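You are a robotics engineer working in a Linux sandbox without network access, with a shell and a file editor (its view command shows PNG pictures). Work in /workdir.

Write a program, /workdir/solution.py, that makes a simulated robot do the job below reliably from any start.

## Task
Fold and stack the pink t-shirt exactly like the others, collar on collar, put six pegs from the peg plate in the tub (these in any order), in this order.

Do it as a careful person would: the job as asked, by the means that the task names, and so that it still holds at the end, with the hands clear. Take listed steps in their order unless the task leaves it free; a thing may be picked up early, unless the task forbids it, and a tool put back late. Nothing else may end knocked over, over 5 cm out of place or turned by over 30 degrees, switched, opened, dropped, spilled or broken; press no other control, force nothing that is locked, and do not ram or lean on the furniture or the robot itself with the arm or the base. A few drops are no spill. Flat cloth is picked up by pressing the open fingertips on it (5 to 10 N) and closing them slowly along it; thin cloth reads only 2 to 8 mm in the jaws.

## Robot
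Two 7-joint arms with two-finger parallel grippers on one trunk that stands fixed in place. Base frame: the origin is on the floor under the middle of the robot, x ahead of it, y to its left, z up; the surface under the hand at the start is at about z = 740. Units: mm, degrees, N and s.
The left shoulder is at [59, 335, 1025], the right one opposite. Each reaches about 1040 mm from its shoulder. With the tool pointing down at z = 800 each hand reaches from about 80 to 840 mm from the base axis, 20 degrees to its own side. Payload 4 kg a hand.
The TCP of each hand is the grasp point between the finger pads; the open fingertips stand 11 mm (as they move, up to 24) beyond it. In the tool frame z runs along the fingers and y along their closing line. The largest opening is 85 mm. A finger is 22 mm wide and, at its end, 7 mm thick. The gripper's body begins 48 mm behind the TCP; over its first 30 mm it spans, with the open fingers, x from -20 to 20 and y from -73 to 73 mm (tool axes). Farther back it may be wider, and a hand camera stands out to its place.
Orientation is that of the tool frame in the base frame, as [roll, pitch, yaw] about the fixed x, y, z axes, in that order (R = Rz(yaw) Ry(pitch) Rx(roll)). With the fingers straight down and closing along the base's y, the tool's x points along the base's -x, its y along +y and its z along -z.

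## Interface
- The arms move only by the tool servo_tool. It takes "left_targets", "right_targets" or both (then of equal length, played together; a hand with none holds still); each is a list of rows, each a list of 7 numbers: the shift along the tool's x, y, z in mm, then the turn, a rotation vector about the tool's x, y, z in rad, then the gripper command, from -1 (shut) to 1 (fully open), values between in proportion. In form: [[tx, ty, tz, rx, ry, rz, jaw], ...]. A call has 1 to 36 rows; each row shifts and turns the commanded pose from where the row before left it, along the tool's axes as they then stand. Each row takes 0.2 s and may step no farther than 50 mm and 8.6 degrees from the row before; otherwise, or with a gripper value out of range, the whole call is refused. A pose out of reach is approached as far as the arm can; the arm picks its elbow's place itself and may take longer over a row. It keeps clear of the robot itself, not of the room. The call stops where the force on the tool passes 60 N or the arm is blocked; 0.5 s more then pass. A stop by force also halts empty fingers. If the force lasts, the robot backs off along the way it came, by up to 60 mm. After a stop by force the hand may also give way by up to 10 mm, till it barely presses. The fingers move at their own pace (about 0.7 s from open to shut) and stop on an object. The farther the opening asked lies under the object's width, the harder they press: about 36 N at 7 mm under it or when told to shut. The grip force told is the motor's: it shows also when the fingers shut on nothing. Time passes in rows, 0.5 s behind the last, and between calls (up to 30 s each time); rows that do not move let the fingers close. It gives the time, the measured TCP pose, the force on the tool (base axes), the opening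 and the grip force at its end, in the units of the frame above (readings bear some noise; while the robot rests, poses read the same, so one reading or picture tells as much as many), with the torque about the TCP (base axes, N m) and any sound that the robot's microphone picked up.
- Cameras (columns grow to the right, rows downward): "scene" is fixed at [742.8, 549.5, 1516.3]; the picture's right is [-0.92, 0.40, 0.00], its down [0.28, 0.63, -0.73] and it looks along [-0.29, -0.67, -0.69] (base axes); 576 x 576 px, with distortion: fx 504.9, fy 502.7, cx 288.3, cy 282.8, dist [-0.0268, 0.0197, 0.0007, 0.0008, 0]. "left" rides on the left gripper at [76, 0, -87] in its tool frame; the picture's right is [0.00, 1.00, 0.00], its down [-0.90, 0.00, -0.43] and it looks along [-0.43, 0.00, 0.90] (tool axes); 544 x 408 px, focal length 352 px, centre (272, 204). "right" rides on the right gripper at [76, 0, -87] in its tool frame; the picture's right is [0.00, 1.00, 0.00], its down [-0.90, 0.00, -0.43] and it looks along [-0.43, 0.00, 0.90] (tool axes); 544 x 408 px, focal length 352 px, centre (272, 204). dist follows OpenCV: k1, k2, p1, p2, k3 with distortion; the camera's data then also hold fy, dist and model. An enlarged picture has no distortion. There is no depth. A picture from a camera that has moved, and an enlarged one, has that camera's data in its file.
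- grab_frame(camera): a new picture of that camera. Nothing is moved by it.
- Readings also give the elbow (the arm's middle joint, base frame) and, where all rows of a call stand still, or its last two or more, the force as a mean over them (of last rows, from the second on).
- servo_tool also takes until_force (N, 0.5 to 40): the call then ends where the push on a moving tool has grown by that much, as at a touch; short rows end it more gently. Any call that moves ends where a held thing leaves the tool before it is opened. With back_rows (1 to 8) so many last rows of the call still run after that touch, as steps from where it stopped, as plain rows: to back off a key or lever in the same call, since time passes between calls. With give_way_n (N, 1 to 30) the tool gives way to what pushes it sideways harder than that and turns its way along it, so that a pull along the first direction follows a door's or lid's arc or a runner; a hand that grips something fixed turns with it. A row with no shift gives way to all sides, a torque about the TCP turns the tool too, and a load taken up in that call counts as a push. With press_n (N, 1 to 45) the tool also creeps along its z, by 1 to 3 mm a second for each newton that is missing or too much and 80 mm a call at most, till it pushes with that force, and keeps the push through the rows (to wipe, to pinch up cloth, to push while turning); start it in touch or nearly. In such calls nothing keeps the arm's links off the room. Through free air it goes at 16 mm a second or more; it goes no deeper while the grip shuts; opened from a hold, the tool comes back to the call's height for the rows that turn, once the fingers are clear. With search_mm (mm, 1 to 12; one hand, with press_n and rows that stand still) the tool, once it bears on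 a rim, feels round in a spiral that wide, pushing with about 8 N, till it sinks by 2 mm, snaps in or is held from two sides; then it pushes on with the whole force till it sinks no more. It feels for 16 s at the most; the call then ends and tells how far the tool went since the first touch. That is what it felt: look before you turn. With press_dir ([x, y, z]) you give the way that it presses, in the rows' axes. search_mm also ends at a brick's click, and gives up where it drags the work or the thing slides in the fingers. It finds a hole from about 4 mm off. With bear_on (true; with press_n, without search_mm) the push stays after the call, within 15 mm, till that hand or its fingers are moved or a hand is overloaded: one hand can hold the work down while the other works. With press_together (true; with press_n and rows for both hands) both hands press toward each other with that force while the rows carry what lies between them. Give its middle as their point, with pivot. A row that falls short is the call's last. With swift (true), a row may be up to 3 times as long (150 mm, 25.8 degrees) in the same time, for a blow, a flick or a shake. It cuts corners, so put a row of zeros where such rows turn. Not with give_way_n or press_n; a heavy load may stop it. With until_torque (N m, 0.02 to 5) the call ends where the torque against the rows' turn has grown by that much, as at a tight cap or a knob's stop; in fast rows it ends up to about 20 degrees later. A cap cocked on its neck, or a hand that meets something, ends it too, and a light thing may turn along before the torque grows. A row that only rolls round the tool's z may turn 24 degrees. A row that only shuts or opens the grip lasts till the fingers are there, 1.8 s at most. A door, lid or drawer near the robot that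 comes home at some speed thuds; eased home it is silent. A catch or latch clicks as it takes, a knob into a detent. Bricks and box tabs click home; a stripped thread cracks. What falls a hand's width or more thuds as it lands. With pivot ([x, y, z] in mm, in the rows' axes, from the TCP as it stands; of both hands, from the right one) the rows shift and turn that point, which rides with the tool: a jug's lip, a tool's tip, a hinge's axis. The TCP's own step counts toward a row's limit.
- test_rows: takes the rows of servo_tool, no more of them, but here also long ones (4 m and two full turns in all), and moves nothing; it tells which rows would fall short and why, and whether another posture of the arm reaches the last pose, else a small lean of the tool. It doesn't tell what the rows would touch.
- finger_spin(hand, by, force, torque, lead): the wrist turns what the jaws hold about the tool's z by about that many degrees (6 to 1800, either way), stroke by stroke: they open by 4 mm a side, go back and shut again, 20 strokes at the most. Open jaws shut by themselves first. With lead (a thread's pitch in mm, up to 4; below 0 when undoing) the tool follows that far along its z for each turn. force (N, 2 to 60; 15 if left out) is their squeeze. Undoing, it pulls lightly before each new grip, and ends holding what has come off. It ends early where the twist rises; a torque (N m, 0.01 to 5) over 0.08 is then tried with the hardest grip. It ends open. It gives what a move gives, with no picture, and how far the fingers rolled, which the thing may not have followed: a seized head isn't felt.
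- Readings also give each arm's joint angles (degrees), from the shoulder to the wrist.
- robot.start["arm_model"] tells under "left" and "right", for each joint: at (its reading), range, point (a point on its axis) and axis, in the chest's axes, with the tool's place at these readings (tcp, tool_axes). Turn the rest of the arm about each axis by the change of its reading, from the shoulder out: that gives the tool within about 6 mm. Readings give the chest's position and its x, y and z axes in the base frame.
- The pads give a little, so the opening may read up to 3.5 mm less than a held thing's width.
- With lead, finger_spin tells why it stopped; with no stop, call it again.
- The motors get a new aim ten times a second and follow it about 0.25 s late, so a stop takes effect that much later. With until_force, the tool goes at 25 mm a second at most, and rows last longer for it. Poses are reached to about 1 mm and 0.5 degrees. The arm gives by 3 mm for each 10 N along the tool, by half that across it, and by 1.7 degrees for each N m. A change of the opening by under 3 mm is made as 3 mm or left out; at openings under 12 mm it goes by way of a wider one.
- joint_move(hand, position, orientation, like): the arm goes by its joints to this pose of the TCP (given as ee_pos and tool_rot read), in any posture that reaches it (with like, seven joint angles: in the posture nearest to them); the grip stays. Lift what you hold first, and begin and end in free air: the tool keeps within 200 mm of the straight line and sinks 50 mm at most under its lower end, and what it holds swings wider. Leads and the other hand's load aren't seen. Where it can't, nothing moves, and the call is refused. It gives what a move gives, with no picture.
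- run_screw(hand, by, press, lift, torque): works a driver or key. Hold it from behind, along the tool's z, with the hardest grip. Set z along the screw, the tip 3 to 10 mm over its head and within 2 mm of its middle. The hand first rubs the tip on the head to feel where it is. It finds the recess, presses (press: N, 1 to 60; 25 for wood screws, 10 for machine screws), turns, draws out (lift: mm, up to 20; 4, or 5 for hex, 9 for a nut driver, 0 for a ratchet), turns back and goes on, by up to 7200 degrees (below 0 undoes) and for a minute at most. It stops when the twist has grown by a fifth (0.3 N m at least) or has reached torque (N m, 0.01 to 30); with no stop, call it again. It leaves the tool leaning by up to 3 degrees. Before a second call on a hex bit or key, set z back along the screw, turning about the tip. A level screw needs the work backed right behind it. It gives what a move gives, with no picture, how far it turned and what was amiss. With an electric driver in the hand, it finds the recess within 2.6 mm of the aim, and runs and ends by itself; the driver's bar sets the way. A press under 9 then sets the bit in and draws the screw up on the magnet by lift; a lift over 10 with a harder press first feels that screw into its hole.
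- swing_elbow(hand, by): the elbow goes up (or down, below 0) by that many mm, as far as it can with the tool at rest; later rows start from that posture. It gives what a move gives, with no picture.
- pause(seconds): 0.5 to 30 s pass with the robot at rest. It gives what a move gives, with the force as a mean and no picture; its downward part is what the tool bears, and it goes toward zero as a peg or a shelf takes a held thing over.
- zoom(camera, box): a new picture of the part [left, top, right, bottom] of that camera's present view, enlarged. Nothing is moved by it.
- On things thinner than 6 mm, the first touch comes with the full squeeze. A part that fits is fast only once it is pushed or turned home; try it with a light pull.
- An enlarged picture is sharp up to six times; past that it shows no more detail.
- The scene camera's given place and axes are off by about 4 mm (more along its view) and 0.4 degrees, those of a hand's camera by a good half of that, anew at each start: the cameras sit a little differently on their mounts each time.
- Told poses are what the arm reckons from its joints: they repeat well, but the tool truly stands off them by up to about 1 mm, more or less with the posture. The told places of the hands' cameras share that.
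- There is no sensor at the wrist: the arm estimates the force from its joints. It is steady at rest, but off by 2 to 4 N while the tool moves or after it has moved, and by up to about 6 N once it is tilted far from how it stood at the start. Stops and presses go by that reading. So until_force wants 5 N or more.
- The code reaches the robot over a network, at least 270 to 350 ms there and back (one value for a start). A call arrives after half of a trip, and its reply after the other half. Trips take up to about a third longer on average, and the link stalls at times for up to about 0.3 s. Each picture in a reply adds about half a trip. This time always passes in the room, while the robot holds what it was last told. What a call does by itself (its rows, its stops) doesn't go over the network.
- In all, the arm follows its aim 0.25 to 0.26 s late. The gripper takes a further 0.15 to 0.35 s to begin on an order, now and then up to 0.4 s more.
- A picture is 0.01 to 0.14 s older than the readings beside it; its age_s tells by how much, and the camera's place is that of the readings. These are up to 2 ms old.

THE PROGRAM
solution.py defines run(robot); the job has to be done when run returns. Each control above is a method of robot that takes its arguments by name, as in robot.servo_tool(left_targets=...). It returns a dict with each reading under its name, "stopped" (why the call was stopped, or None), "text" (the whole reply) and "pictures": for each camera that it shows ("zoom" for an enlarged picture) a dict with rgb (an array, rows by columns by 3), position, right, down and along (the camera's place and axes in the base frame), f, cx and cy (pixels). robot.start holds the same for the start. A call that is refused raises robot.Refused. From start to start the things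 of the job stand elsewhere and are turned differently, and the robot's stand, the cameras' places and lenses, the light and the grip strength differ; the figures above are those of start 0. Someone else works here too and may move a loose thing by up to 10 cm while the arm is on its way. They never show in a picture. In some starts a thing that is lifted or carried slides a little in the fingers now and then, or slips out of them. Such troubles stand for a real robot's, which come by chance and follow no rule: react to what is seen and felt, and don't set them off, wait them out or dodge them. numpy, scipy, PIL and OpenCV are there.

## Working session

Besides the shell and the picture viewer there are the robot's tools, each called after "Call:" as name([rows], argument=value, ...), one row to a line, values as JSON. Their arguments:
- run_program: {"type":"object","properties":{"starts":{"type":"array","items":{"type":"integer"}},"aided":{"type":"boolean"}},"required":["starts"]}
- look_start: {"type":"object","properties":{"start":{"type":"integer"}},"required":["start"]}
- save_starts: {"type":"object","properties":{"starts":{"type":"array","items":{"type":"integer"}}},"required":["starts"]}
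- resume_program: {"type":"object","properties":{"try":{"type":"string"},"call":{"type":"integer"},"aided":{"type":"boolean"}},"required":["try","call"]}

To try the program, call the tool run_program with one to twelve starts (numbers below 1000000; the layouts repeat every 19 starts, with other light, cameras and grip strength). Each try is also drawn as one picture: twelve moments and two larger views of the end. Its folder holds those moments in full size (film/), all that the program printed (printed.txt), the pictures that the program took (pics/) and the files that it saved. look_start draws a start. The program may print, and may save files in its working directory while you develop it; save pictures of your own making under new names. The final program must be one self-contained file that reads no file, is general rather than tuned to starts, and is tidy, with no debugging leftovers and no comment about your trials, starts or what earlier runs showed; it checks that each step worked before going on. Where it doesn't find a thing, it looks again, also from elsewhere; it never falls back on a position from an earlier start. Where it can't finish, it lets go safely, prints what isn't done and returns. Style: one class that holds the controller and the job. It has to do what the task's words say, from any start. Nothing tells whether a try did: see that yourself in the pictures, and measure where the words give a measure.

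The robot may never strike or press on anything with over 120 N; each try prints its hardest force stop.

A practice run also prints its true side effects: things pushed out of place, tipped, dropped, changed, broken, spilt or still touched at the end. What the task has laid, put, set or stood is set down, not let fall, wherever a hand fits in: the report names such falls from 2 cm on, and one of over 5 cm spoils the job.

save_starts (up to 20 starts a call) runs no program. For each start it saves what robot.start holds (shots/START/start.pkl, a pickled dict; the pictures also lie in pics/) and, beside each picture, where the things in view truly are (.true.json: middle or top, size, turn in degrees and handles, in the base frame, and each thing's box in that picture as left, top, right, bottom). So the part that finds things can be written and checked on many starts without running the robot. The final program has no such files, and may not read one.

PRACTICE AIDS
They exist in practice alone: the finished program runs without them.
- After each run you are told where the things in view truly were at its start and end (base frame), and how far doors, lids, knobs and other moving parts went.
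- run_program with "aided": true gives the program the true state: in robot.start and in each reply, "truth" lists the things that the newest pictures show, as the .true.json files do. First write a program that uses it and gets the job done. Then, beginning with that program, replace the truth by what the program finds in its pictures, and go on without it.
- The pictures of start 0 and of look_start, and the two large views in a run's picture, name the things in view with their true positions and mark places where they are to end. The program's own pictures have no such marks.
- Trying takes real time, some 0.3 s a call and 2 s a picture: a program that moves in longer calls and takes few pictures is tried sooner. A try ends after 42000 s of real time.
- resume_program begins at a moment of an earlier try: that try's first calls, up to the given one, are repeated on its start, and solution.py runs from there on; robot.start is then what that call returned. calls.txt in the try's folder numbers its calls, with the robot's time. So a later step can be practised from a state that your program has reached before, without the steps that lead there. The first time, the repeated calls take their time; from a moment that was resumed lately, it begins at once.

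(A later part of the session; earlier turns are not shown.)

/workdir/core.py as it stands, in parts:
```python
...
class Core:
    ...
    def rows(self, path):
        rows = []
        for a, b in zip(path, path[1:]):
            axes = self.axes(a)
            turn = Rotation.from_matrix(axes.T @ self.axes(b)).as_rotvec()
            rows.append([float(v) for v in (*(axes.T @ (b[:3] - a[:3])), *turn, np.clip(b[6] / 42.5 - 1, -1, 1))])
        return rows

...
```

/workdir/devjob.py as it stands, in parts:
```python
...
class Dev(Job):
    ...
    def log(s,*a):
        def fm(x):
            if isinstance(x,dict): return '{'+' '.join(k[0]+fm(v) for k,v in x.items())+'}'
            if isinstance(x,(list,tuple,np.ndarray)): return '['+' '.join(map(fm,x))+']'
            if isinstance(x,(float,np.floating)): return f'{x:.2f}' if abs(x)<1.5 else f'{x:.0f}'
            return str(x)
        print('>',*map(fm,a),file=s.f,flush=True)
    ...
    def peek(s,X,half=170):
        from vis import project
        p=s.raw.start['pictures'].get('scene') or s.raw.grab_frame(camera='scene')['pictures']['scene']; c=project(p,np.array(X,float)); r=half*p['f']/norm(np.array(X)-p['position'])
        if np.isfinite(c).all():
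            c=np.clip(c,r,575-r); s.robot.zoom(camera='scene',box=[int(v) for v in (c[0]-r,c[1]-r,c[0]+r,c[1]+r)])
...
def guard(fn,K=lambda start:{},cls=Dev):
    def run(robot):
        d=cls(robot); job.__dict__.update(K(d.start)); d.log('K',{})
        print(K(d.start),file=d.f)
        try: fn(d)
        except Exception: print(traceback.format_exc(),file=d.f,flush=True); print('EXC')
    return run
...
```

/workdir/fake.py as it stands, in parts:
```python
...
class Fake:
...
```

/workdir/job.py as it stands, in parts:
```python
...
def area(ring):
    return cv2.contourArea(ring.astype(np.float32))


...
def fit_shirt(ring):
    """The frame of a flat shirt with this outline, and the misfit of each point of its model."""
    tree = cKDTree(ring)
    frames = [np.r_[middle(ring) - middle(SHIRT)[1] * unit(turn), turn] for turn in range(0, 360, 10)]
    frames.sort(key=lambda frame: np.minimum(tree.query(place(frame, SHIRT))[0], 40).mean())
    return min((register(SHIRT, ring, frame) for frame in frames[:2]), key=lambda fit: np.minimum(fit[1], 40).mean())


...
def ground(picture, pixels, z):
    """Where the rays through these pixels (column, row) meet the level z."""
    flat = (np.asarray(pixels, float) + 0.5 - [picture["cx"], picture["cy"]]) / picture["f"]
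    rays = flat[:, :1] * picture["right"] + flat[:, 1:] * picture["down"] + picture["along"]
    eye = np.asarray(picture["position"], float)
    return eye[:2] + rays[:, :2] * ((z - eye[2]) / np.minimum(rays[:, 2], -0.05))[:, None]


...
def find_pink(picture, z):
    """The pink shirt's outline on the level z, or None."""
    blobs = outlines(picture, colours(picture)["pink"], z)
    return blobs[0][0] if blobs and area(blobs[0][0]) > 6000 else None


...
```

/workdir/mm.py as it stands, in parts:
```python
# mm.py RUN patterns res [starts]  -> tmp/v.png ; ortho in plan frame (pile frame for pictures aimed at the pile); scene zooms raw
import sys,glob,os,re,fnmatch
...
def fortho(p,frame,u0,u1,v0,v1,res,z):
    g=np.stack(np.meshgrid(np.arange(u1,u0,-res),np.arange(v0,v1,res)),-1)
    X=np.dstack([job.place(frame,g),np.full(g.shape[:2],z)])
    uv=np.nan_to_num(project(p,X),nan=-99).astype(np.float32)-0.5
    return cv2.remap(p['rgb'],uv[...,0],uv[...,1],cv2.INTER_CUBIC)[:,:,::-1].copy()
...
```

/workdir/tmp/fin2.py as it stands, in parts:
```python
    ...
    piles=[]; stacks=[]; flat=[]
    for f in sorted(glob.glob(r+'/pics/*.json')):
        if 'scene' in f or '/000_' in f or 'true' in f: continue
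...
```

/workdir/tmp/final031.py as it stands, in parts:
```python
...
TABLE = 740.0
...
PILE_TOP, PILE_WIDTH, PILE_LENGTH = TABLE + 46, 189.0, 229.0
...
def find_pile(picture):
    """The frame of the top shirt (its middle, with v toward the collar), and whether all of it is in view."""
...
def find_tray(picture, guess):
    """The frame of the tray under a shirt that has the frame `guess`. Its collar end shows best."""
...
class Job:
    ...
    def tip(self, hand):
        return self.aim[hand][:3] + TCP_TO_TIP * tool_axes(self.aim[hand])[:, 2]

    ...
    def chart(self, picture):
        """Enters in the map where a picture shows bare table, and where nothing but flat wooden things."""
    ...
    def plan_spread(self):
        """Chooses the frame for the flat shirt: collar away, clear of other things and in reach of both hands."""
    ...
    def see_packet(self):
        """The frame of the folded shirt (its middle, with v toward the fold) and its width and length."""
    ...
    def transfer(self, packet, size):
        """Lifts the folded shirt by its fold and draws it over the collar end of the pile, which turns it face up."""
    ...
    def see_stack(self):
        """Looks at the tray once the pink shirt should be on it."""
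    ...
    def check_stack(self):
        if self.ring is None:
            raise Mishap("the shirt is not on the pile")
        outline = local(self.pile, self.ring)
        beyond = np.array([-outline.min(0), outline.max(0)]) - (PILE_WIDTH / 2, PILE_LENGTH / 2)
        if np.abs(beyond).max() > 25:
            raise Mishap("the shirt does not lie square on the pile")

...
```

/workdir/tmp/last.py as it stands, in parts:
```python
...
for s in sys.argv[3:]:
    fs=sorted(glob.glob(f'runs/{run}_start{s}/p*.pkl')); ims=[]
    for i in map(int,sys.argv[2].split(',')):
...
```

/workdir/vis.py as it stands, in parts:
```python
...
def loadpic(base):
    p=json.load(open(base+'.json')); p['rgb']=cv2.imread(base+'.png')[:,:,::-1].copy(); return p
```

View /workdir/tmp/v1.png

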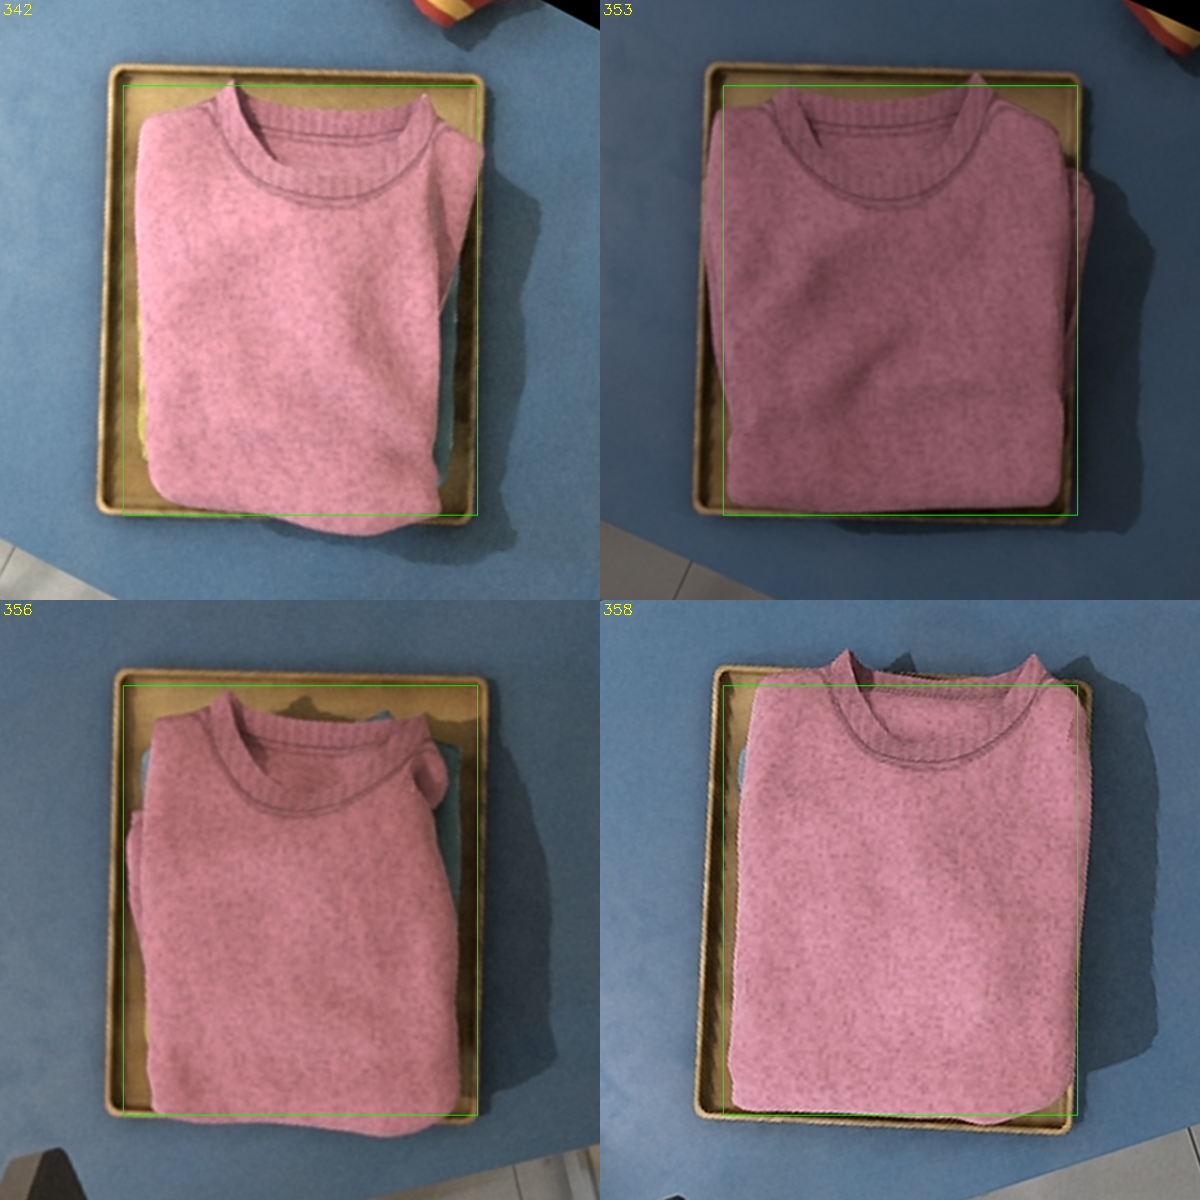

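View /workdir/tmp/v2.png

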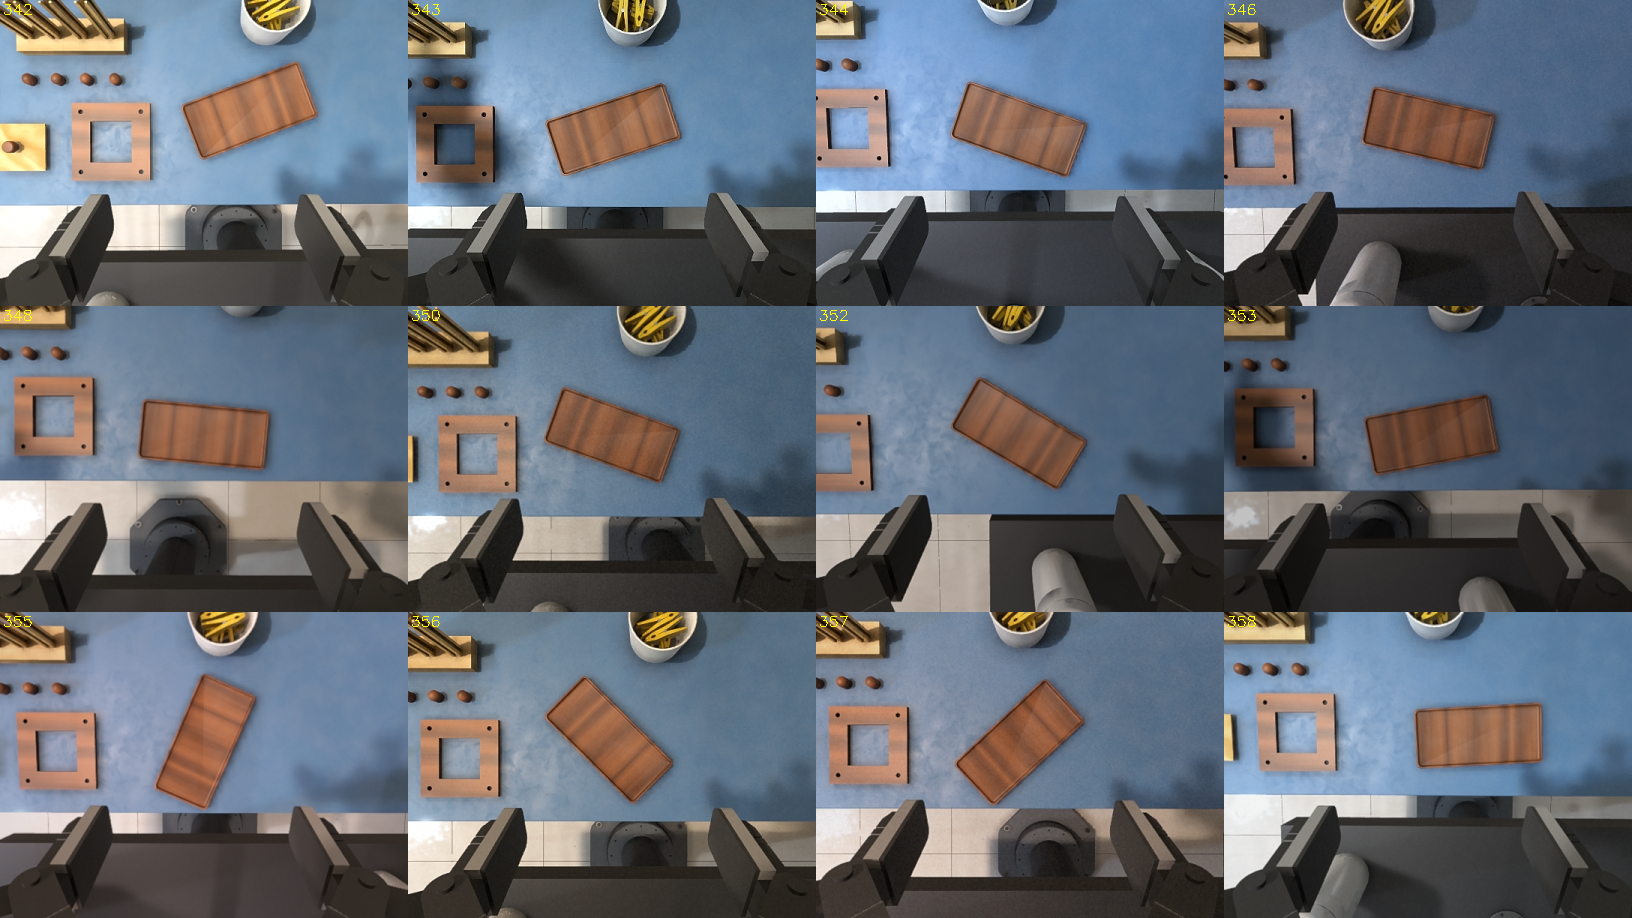

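```bash
cd /workdir && cat > tmp/st2.py <<'E'
# st2.py RUN starts: every patch view (high camera) of a final-file run, rectified
import sys,glob,os; sys.path.insert(0,'/workdir')
from mm import *
from vis import loadpic
import job as J
run=sys.argv[1]; rows=[]; res=float(os.environ.get('RES',2)); K=eval(os.environ.get('K','slice(-7,None)'))
for s in sys.argv[2:]:
    r=f'runs/{run}_start{s}'; P=[]
    for f in sorted(glob.glob(r+'/pics/*.json')):
        if 'scene' in f or '/000_' in f: continue
        p=loadpic(f[:-5]); p={k:(np.array(v) if isinstance(v,list) else v) for k,v in p.items()}
        ring=J.find_pink(p,746)
        if 1380<p['position'][2] and ring is not None and J.area(ring)>25000: P.append((p,ring,f))
    fits=[J.fit_shirt(x[1]) for x in P]; k=int(np.argmin([m.mean() for _,m in fits])); fr=fits[k][0]
    ims=[]
    for p,ring,f in P[k:][K]:
        im=fortho(p,fr,-260,260,-30,470,res,748); cv2.putText(im,s+' '+os.path.basename(f)[:3],(2,14),0,.5,(0,255,255),1); ims.append(im)
    rows.append(ims)
n=max(map(len,rows)); cv2.imwrite('tmp/v.png',np.vstack([np.hstack(r+[r[0]*0]*(n-len(r))) for r in rows]))
E
K='slice(0,6)' RES=1.7 python3 tmp/st2.py 031 356 342 353 358
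```

```text
(no output)
```

View /workdir/tmp/v.png

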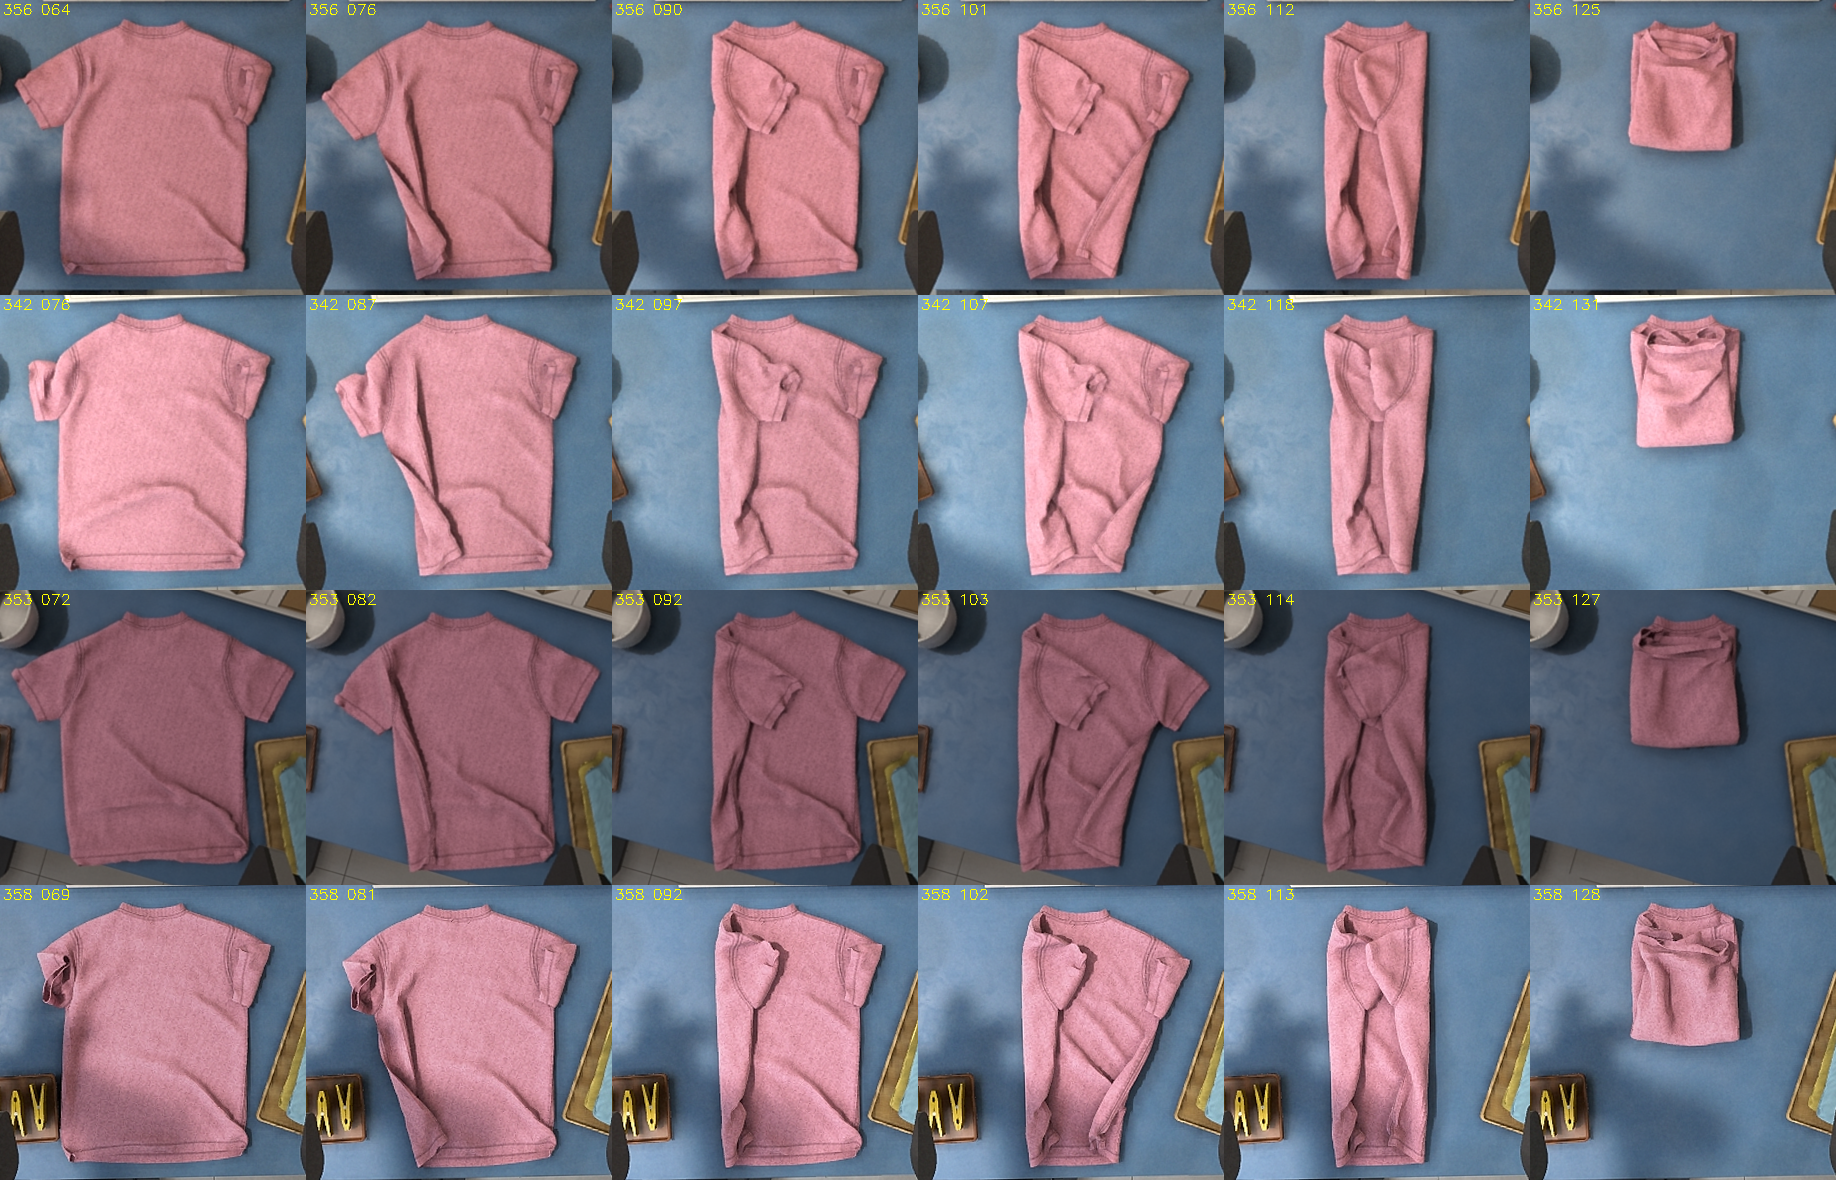

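```bash
cd /workdir && ROWS=1 N=300 PER=6 python3 tmp/fin.py 025 >/dev/null; cp tmp/v.png tmp/v1.png; sed -i 's/im=fortho(p,fr,-260,260,-30,470,res,748)/im=fortho(p,fr,*eval(os.environ.get("B","-260,260,-30,470")),res,748)/; s/^n=max(map(len,rows))/P=int(os.environ.get("PER",1)); rows=[sum(rows[i:i+P],[]) for i in range(0,len(rows),P)]\nn=max(map(len,rows))/' tmp/st2.py; K='slice(4,6)' B='-115,115,-20,460' PER=4 RES=1.1 python3 tmp/st2.py 031 342 343 344 346 348 350 352 353 355 356 357 358
```

```text
(no output)
```

View /workdir/tmp/v1.png

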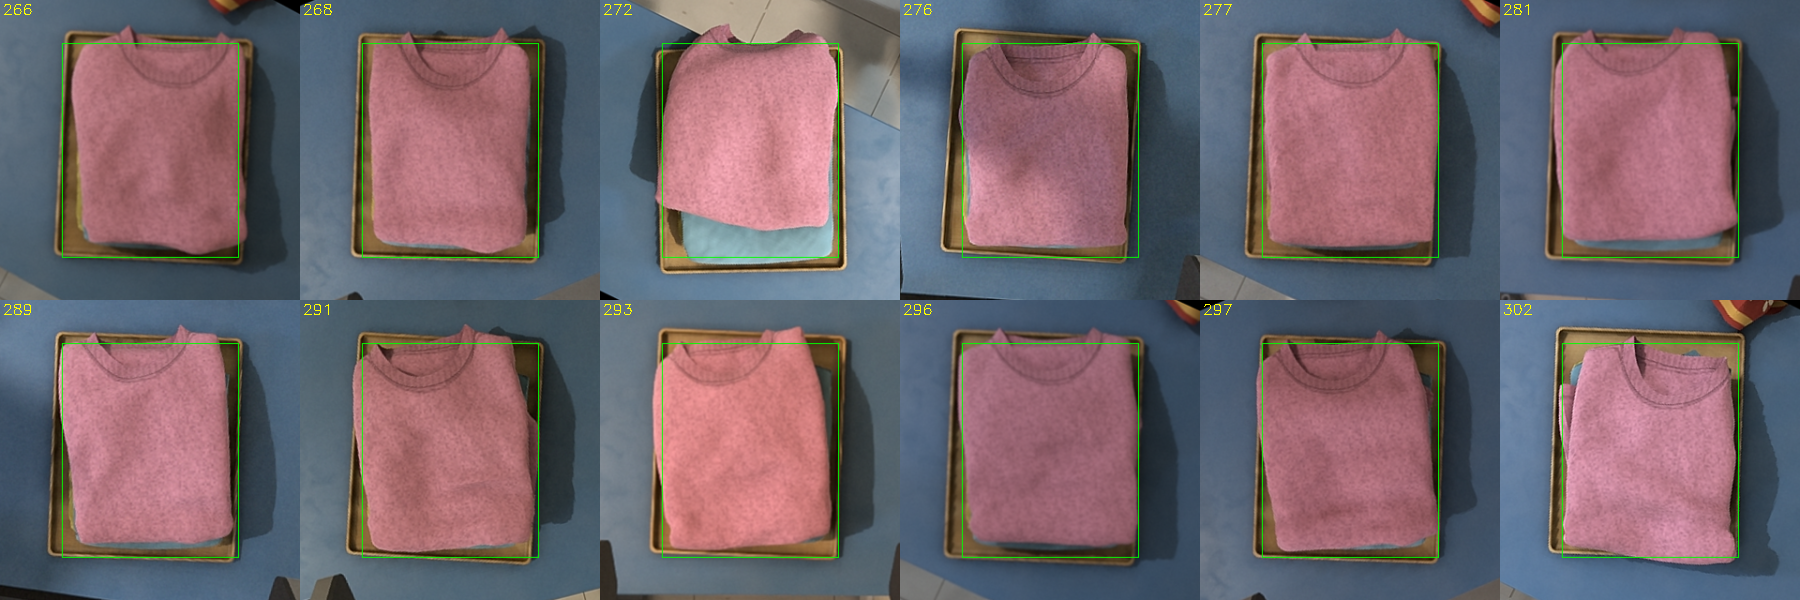

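View /workdir/tmp/v.png

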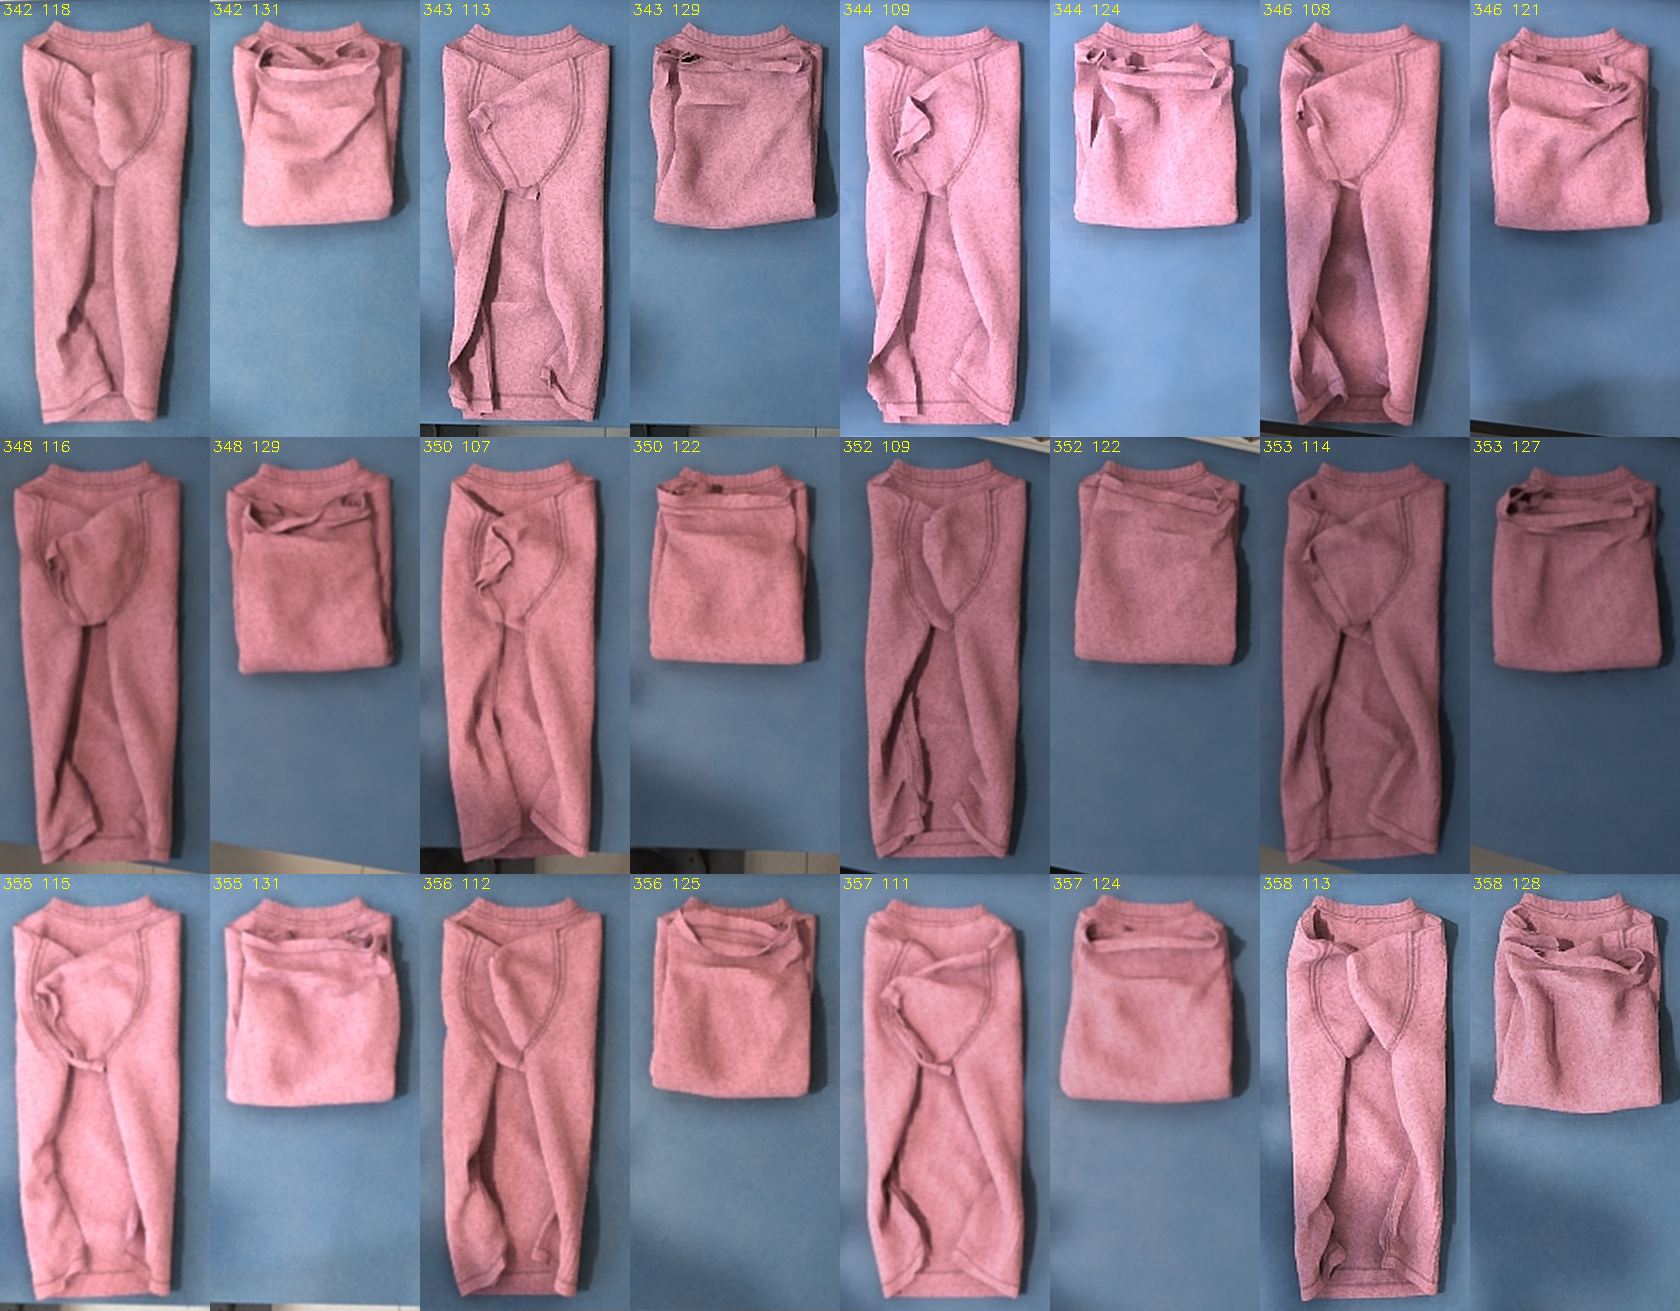

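```bash
cd /workdir && grep -n grab runs/031_start356/calls.txt | head -24 | tr '\n' ';'; echo; ls runs/031_start356/pics | grep png | head -28 | tr '\n' ' '; echo; sed -n 100,150p runs/031_start356/calls.txt | tr '\n' ';'; grep -A14 "pinch_end" runs/028_start322/log.txt | tail -16 | cut -c1-220;  grep "> transfer\|> laid\|> touch" runs/028_start3*/log.txt | grep -B1 -A1 transfer | cut -c10-150
```

```text
3:3 16.9 s grab_frame;4:4 17.5 s grab_frame;8:8 27.4 s grab_frame;12:12 36.2 s grab_frame;15:15 39.7 s grab_frame;18:18 45.6 s grab_frame;26:26 72.9 s grab_frame;36:36 104.5 s grab_frame;46:46 137.8 s grab_frame;55:55 165.8 s grab_frame;66:66 203.1 s grab_frame;75:75 228.4 s grab_frame;84:84 253.5 s grab_frame;92:92 277.4 s grab_frame;95:95 281.9 s grab_frame;106:106 313.1 s grab_frame;109:109 317.2 s grab_frame;118:118 346.8 s grab_frame;129:129 376.8 s grab_frame;132:132 381.3 s grab_frame;135:135 386.0 s grab_frame;137:137 389.5 s grab_frame;143:143 399.2 s grab_frame;148:148 408.7 s grab_frame;
000_left.png 000_right.png 000_scene.png 005_left.png 006_right.png 011_right.png 017_right.png 020_right.png 024_right.png 036_right.png 050_right.png 064_right.png 076_right.png 090_right.png 101_right.png 112_right.png 122_right.png 125_right.png 138_right.png 141_right.png 152_right.png 164_right.png 167_left.png 171_left.png 173_left.png 179_left.png 185_left.png 191_left.png 
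100 293.5 s servo_tool;101 301.6 s servo_tool;102 306.0 s servo_tool;103 308.2 s servo_tool;104 309.3 s servo_tool;105 312.8 s servo_tool;106 313.1 s grab_frame;107 314.4 s servo_tool;108 316.9 s servo_tool;109 317.2 s grab_frame;110 322.2 s servo_tool;111 325.5 s servo_tool;112 330.0 s servo_tool;113 335.2 s servo_tool;114 338.9 s servo_tool;115 341.1 s servo_tool;116 342.2 s servo_tool;117 346.5 s servo_tool;118 346.8 s grab_frame;119 348.4 s servo_tool;120 351.7 s servo_tool;121 353.4 s servo_tool;122 355.1 s servo_tool;123 356.8 s servo_tool;124 364.9 s servo_tool;125 369.3 s servo_tool;126 371.4 s servo_tool;127 372.6 s servo_tool;128 376.5 s servo_tool;129 376.8 s grab_frame;130 378.2 s servo_tool;131 381.0 s servo_tool;132 381.3 s grab_frame;133 383.5 s servo_tool;134 385.7 s servo_tool;135 386.0 s grab_frame;136 389.1 s servo_tool;137 389.5 s grab_frame;138 390.9 s servo_tool;139 392.9 s servo_tool;140 395.1 s servo_tool;141 396.7 s servo_tool;142 398.9 s servo_tool;143 399.2 s grab_frame;144 401.1 s servo_tool;145 403.1 s servo_tool;146 406.1 s servo_tool;147 408.4 s servo_tool;148 408.7 s grab_frame;149 410.3 s servo_tool;150 412.1 s servo_tool;132 3695 t391.5 se stack.transfer.pinch_end.pinch |l 489 -272 784 F 3 -1 0 o46.4 J 37 -22 2 38 |r 508 -395 784 F 0 0 1 o46.4 J -8 1 -1 -74 
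133 4050 t400.6 se stack.transfer.pinch_end.pinch |l 493 -274 773 F 2 2 12 o6.8 J 37 -22 2 39 |r 512 -395 771 F 4 0 15 o7.6 J -8 1 -1 -74 
> transfer [[51 97] [-62 94]] turn -4
134 4219 t406.7 se stack.transfer       |l 221 -497 1057 F 2 0 -1 o6.8 J 75 -12 9 7 |r 230 -624 1053 F 1 1 0 o6.8 J -41 22 -2 -25 
135 4313 t410.5 se stack.transfer       |l 478 -480 821 F 2 0 2 o6.4 J 41 -48 -8 63 |r 493 -614 820 F -2 0 -1 o6.8 J -19 17 3 -58 
> laid {l[-87 -6 -59] r[-87 -35 -2]}
136 4364 t413.3 se stack.transfer.leave_sta.let_go |l 498 -474 892 F 3 1 -2 o23.6 J 38 -50 -9 64 |r 513 -619 892 F 0 -1 -1 o23.6 J -20 17 2 -56 
137 4367 t414.7 se stack.see_stack.alone |l 497 -474 919 F 2 1 -1 o23.6 J 38 -49 -9 61 |r 512 -620 920 F 0 -1 0 o23.6 J -18 18 4 -57 
138 4376 t419.5 se stack.see_stack.alone |l 432 260 1152 F 0 -1 0 o85.2 J 8 -5 4 -14 |r 327 -556 1114 F 1 0 0 o85.2 J -47 10 -21 63 
139 PIC p19_stack 
> tray moved [1.15 0.48 -0.18]
> tray [392 -560 -180] [432 -624 -180] [432 -624 9] [447 -651 9] grip right [-78 90 0 -12]
140 4381 t421.6 se stack.move_tray.slide_tra.alone |l 432 260 1152 F 1 0 -1 o85.2 J 8 -5 4 -14 |r 327 -556 1114 F 1 -1 -1 o85.2 J -47 10 -21 63 
141 4389 t425.3 se stack.move_tray.slide_tra.alone |l 432 260 1152 F 0 0 1 o85.2 J 8 -5 4 -14 |r 249 -636 929 F 2 0 2 o25.6 J -54 17 -21 -6 
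142 4399 t427.0 se stack.move_tray.slide_tra |r 250 -637 789 F 0 0 2 o25.6 J -65 5 -40 16 
143 4421 t428.6 se stack.move_tray.slide_tra |r 250 -636 769 F 0 0 3 o25.6 J -68 1 -43 19 
start307/log.txt:> touch {l[-88 0.84 -24] r[-88 0.00 -0.00]} 24
start307/log.txt:> transfer [[60 92] [-68 88]] turn 2
start307/log.txt:> laid {l[-86 -13 -50] r[-86 -35 -2]}

start309/log.txt:> touch {l[-98 -4 -24] r[-98 -0.00 -0.00]} 32
start309/log.txt:> transfer [[58 94] [-66 94]] turn 30
start309/log.txt:> laid {l[-68 -20 -43] r[-68 -28 -13]}

start310/log.txt:> touch {l[-77 11 -47] r[-77 0.00 -0.00]} 32
start310/log.txt:> transfer [[63 94] [-69 96]] turn -1.44
start310/log.txt:> laid {l[-79 -9 -58] r[-79 -34 -7]}

start311/log.txt:> touch {l[-92 -0.76 -24] r[-92 -0.00 -0.00]} 29
start311/log.txt:> transfer [[60 92] [-69 88]] turn 24
start311/log.txt:> laid {l[-68 -24 -39] r[-68 -32 -13]}

start313/log.txt:> touch {l[-90 0.02 -24] r[-90 0.00 -0.00]} 24
start313/log.txt:> transfer [[56 97] [-64 90]] turn 1.04
start313/log.txt:> laid {l[-89 -7 -53] r[-89 -35 -0.67]}

start315/log.txt:> touch {l[-74 14 -46] r[-74 0.00 -0.00]} 29
start315/log.txt:> transfer [[62 94] [-69 92]] turn 4
start315/log.txt:> laid {l[-69 -16 -61] r[-69 -33 -12]}

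start316/log.txt:> touch {l[-90 -0.07 -24] r[-90 -0.00 -0.00]} 24
start316/log.txt:> transfer [[55 93] [-67 97]] turn 2
start316/log.txt:> laid {l[-88 -6 -53] r[-88 -35 -1.20]}

start321/log.txt:> touch {l[-84 3 -24] r[-84 0.00 -0.00]} 23
start321/log.txt:> transfer [[63 93] [-71 91]] turn 15
start321/log.txt:> laid {l[-69 -8 -55] r[-69 -33 -13]}

start322/log.txt:> touch {l[-83 3 -30] r[-83 0.00 -0.00]} 25
start322/log.txt:> transfer [[51 97] [-62 94]] turn -4
start322/log.txt:> laid {l[-87 -6 -59] r[-87 -35 -2]}

start329/log.txt:> touch {l[-74 13 -46] r[-84 0.00 -0.00]} 41
start329/log.txt:> transfer [[63 93] [-69 90]] turn 6
start329/log.txt:> laid {l[-69 -13 -56] r[-79 -34 -7]}

start334/log.txt:> touch {l[-78 10 -47] r[-78 0.00 -0.00]} 30
start334/log.txt:> transfer [[62 94] [-68 96]] turn 0.11
start334/log.txt:> laid {l[-78 -20 -58] r[-78 -34 -8]}
```

```bash
cd /workdir && cat >> devjob.py <<'E'
def restore_pics(d,folder,survey,flat,pile):
    """dev only: rebuild the state of a run of the final file from its pics (numbers)"""
    import glob
    from vis import loadpic
    def L(n):
        p=loadpic(glob.glob(f'/workdir/runs/{folder}/pics/{n:03d}_*.json')[0][:-5]); return {k:(np.array(v) if isinstance(v,list) else v) for k,v in p.items()}
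    for n in survey: d.chart(L(n))
    d.plan_spread(); d.frame=fit_shirt(find_pink(L(flat),TABLE+6))[0]
    d.pile=find_pile(L(pile))[0]; d.tray=find_tray(L(pile),d.pile); return L
E
cat > solution.py <<'E'
import sys; sys.path.insert(0,'/workdir')
from devjob import *
class Watch(Dev):
    watch=False
    def move(s,routes,step=48.0,resumes=8,**o):
        if not s.watch or not all(isinstance(r,list) for r in routes.values()) or step not in (40,30): return Dev.move(s,routes,step,resumes,**o)
        n=len(routes['left']); cuts=[0,1,2,n] if step==40 else range(n+1)
        for a,b in zip(cuts,cuts[1:]):
            Dev.move(s,{h:r[a:b] for h,r in routes.items()},step,resumes,**o)
            t=(s.tip('left')+s.tip('right'))/2; s.peek(np.r_[t[:2],max(t[2]-90,790)],200)
        return True
def go(d):
    restore_pics(d,'031_start356',(5,6,11,17,20),64,138)
    d.log(d.plan,d.frame,d.pile,d.tray)
    pk=d.see_packet(); d.watch=True; d.transfer(*pk); d.watch=False
    d.see_stack(); d.peek(np.r_[d.pile[:2],PILE_TOP],170); d.check_stack()
run=guard(go,cls=Watch)
E
python3 - <<'E'
import sys,os,pickle; sys.path.insert(0,'/workdir')
from devjob import *
import fake
os.makedirs('/tmp/x_start14',exist_ok=True); os.chdir('/tmp/x_start14')
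d=Dev(fake.Fake(14)); restore_pics(d,'031_start356',(5,6,11,17,20),64,138); print(d.plan,d.frame,d.pile,d.tray)
E
```

```text
[ 756. -284.  180.] [ 744.76653629 -266.89163151  179.79701259] [ 427.94610596 -497.95220947 -168.81254482] [ 422.532502   -502.37109887 -170.18687708]
```

Call:
resume_program(try="031_start356", call=109)

```text
start 356: the program ran to its end; ended at 366 s after 35 calls; force stops 0; side effects: clothes tray was pushed out of place; picture: runs/032_start356/film.png
truly, at the start (base frame, mm): pink t-shirt middle [864.0, 110.0, 772.0], its own corners (two of the hem, then the upper outer ends) [[943.0, 112.0, 741.0], [870.0, 106.0, 741.0], [818.0, 211.0, 741.0], [916.0, 31.0, 741.0]], the middle of its top edge [781.0, 136.0, 745.0], 20% lying open; peg middle [496.0, 196.0, 752.0], turned 135.0 degrees; tub top [646.0, 45.0, 744.0], turned -8.0 degrees; peg middle [443.0, 142.0, 752.0], turned 139.0 degrees; peg middle [389.0, 88.0, 752.0], turned 132.0 degrees; peg middle [368.0, 56.0, 752.0], turned -42.0 degrees; peg middle [421.0, 109.0, 752.0], turned -45.0 degrees; peg middle [475.0, 163.0, 752.0], turned -47.0 degrees; grooved post middle [600.0, 415.0, 829.0], turned -90.0 degrees; grooved post middle [600.0, 465.0, 829.0], turned -90.0 degrees; corner knob middle [520.0, 410.0, 752.0], turned -90.0 degrees; top frame middle [400.0, 420.0, 745.0], turned -90.0 degrees; peg plate middle [432.0, 126.0, 745.0], turned -45.0 degrees; corner knob middle [520.0, 465.0, 752.0], turned -90.0 degrees; grooved post middle [600.0, 515.0, 829.0], turned -90.0 degrees; corner knob middle [520.0, 520.0, 752.0], turned -90.0 degrees
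truly, at the end (base frame, mm): pink t-shirt middle [449.0, -498.0, 804.0], its own corners (two of the hem, then the upper outer ends) [[389.0, -541.0, 798.0], [375.0, -476.0, 795.0], [432.0, -546.0, 816.0], [385.0, -502.0, 810.0]], the middle of its top edge [329.0, -522.0, 787.0], 26% lying open; peg middle [496.0, 196.0, 752.0], turned 135.0 degrees; peg middle [443.0, 142.0, 752.0], turned 139.0 degrees; peg middle [389.0, 88.0, 752.0], turned 132.0 degrees; peg middle [368.0, 56.0, 752.0], turned -42.0 degrees; peg middle [421.0, 109.0, 752.0], turned -45.0 degrees; peg middle [475.0, 163.0, 752.0], turned -47.0 degrees; folded blue t-shirt middle [424.0, -497.0, 775.0], turned 101.0 degrees; folded yellow t-shirt middle [413.0, -509.0, 754.0], turned 98.0 degrees; clothes tray middle [419.0, -503.0, 746.0], turned 100.0 degrees; grooved post middle [600.0, 415.0, 829.0], turned -90.0 degrees; grooved post middle [600.0, 465.0, 829.0], turned -90.0 degrees; peg plate middle [432.0, 126.0, 745.0], turned -45.0 degrees; corner knob middle [520.0, 410.0, 752.0], turned -90.0 degrees; top frame middle [400.0, 420.0, 745.0], turned -90.0 degrees
```

```bash
cd /workdir; cut -c1-210 runs/032_start356/log.txt; cat > tmp/pk.py <<'E'
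import sys,glob,pickle,cv2,numpy as np,os
sys.path.insert(0,'/workdir')
from mm import fortho
N=int(os.environ.get('N',380)); P=int(os.environ.get('PER',5)); ims=[]
for r in sys.argv[1:]:
  for f in sorted(glob.glob(f'/workdir/runs/{r}*/p*.pkl'))[eval(os.environ.get('K','slice(None)'))]:
    d=pickle.load(open(f,'rb')); p=d['pic']
    if 'see_stack' in d['stage']:
        im=fortho(p,d['pile']+[0,0,180],-160,160,-160,160,.5,804); cv2.rectangle(im,(131,91),(509,549),(0,255,0),2)
    elif 'see_packet' in d['stage']: continue
    else: im=p['rgb'][:,:,::-1]
    im=cv2.resize(im,(N,N),interpolation=cv2.INTER_AREA); cv2.putText(im,r[:3]+' '+os.path.basename(f)[:3],(2,14),0,.5,(0,255,255),1); ims.append(im)
while len(ims)%P and len(ims)>P: ims.append(ims[0]*0)
cv2.imwrite('/workdir/tmp/v.png',np.vstack([np.hstack(ims[i:i+P]) for i in range(0,len(ims),P)]))
E
python3 tmp/pk.py 032
```

```text
> K {}
{}
> [756 -284 180] [745 -267 180] [428 -498 -169] [423 -502 -170]
  1    6 t319.7 se see_packe.see_shirt.alone |l 433 260 1152 F -1 0 -1 o84.8 J 4 -9 4 -14 |r 482 -284 1309 F 1 0 1 o85.1 J -6 -16 5 -9 
  2    9 t320.7 se see_packe.see_shirt.alone |l 432 260 1154 F -1 0 0 o84.8 J 4 -9 4 -14 |r 481 -284 1307 F 1 0 1 o85.1 J -6 -16 5 -9 
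  3 PIC p00_see_packet 
> packet [628 -265 178] [178 220] in frame [-90 6] [93 226]
> touch {l[-92 -0.89 -24] r[-92 -0.00 -0.00]} 26
  4   21 t326.1 se transfer.pinch_end.pinch |l 542 -196 848 F -1 0 1 o46.1 J 26 -32 11 46 |r 537 -327 847 F 2 0 0 o46.4 J -1 -2 1 -94 
  5   53 t329.4 se transfer.pinch_end.pinch |l 542 -196 786 F -1 -1 1 o46.1 J 26 -31 12 47 |r 536 -327 784 F 1 0 2 o46.4 J 0 -1 1 -94 
  6  148 t333.9 se transfer.pinch_end.pinch |l 545 -197 772 F 1 -1 11 o8.3 J 26 -31 12 47 |r 541 -327 771 F 3 0 16 o8.3 J -1 -2 2 -95 
> transfer [[57 88] [-65 90]] turn 13
  7  193 t335.3 se transfer             |l 565 -196 846 F 0 -1 -1 o8.3 J 26 -32 11 48 |r 562 -327 846 F 2 0 -1 o8.0 J -1 -2 1 -94 
  8 PIC p01_transfer 
  9  250 t338.1 se transfer             |l 628 -196 994 F -1 -1 -1 o8.3 J 24 -35 8 53 |r 628 -330 996 F 0 2 -1 o8.0 J -1 -2 1 -93 
 10 PIC p02_transfer 
 11  339 t342.9 se transfer             |l 243 -462 1055 F 0 -2 0 o8.3 J 73 -20 21 -4 |r 272 -596 1056 F 1 2 1 o8.0 J -40 14 -1 -26 
 12  372 t344.6 se transfer             |l 244 -462 1001 F -1 -2 1 o8.3 J 69 -22 18 -4 |r 272 -595 1001 F 0 2 2 o8.0 J -40 14 -2 -25 
 13 PIC p03_transfer 
 14  415 t347.1 se transfer             |l 296 -453 984 F 0 -2 0 o8.3 J 68 -20 20 0 |r 327 -585 983 F -1 2 0 o8.0 J -35 11 -3 -32 
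 15 PIC p04_transfer 
 16  506 t350.0 se transfer             |l 393 -433 916 F -2 -2 0 o8.3 J 51 -32 10 18 |r 428 -564 916 F -1 2 1 o7.7 J -20 8 6 -54 
 17 PIC p05_transfer 
 18  600 t352.5 se transfer             |l 456 -418 862 F -1 -3 -1 o8.3 J 40 -45 2 36 |r 492 -551 860 F 0 3 2 o7.7 J -13 10 8 -60 
 19 PIC p06_transfer 
 20  680 t354.8 se transfer             |l 493 -411 824 F -1 -4 0 o8.3 J 38 -44 2 41 |r 532 -543 822 F -2 3 3 o7.7 J -12 11 7 -61 
 21 PIC p07_transfer 
> laid {l[-79 -10 -46] r[-79 -34 -7]}
 22  776 t358.1 se transfer.leave_sta.let_go |l 514 -400 896 F -1 -2 1 o24.3 J 35 -49 4 40 |r 554 -546 893 F 2 0 1 o23.7 J -12 11 7 -59 
 23  781 t359.2 se see_stack.alone      |l 514 -400 919 F -2 -1 0 o24.3 J 32 -52 2 42 |r 554 -546 920 F 1 -1 0 o23.7 J -12 11 6 -59 
 24  791 t364.4 se see_stack.alone      |l 432 259 1153 F 0 0 -1 o85.1 J -4 -17 3 -13 |r 361 -498 1114 F 3 0 0 o85.1 J -41 4 -18 50 
 25 PIC p08_see_stack 
> tray moved [-0.34 -0.17 0.16]
 26 PIC p09_dev 
> stacked [428 -498 -169] [[-0.24 12] [-7 -7]] fill 0.88
```

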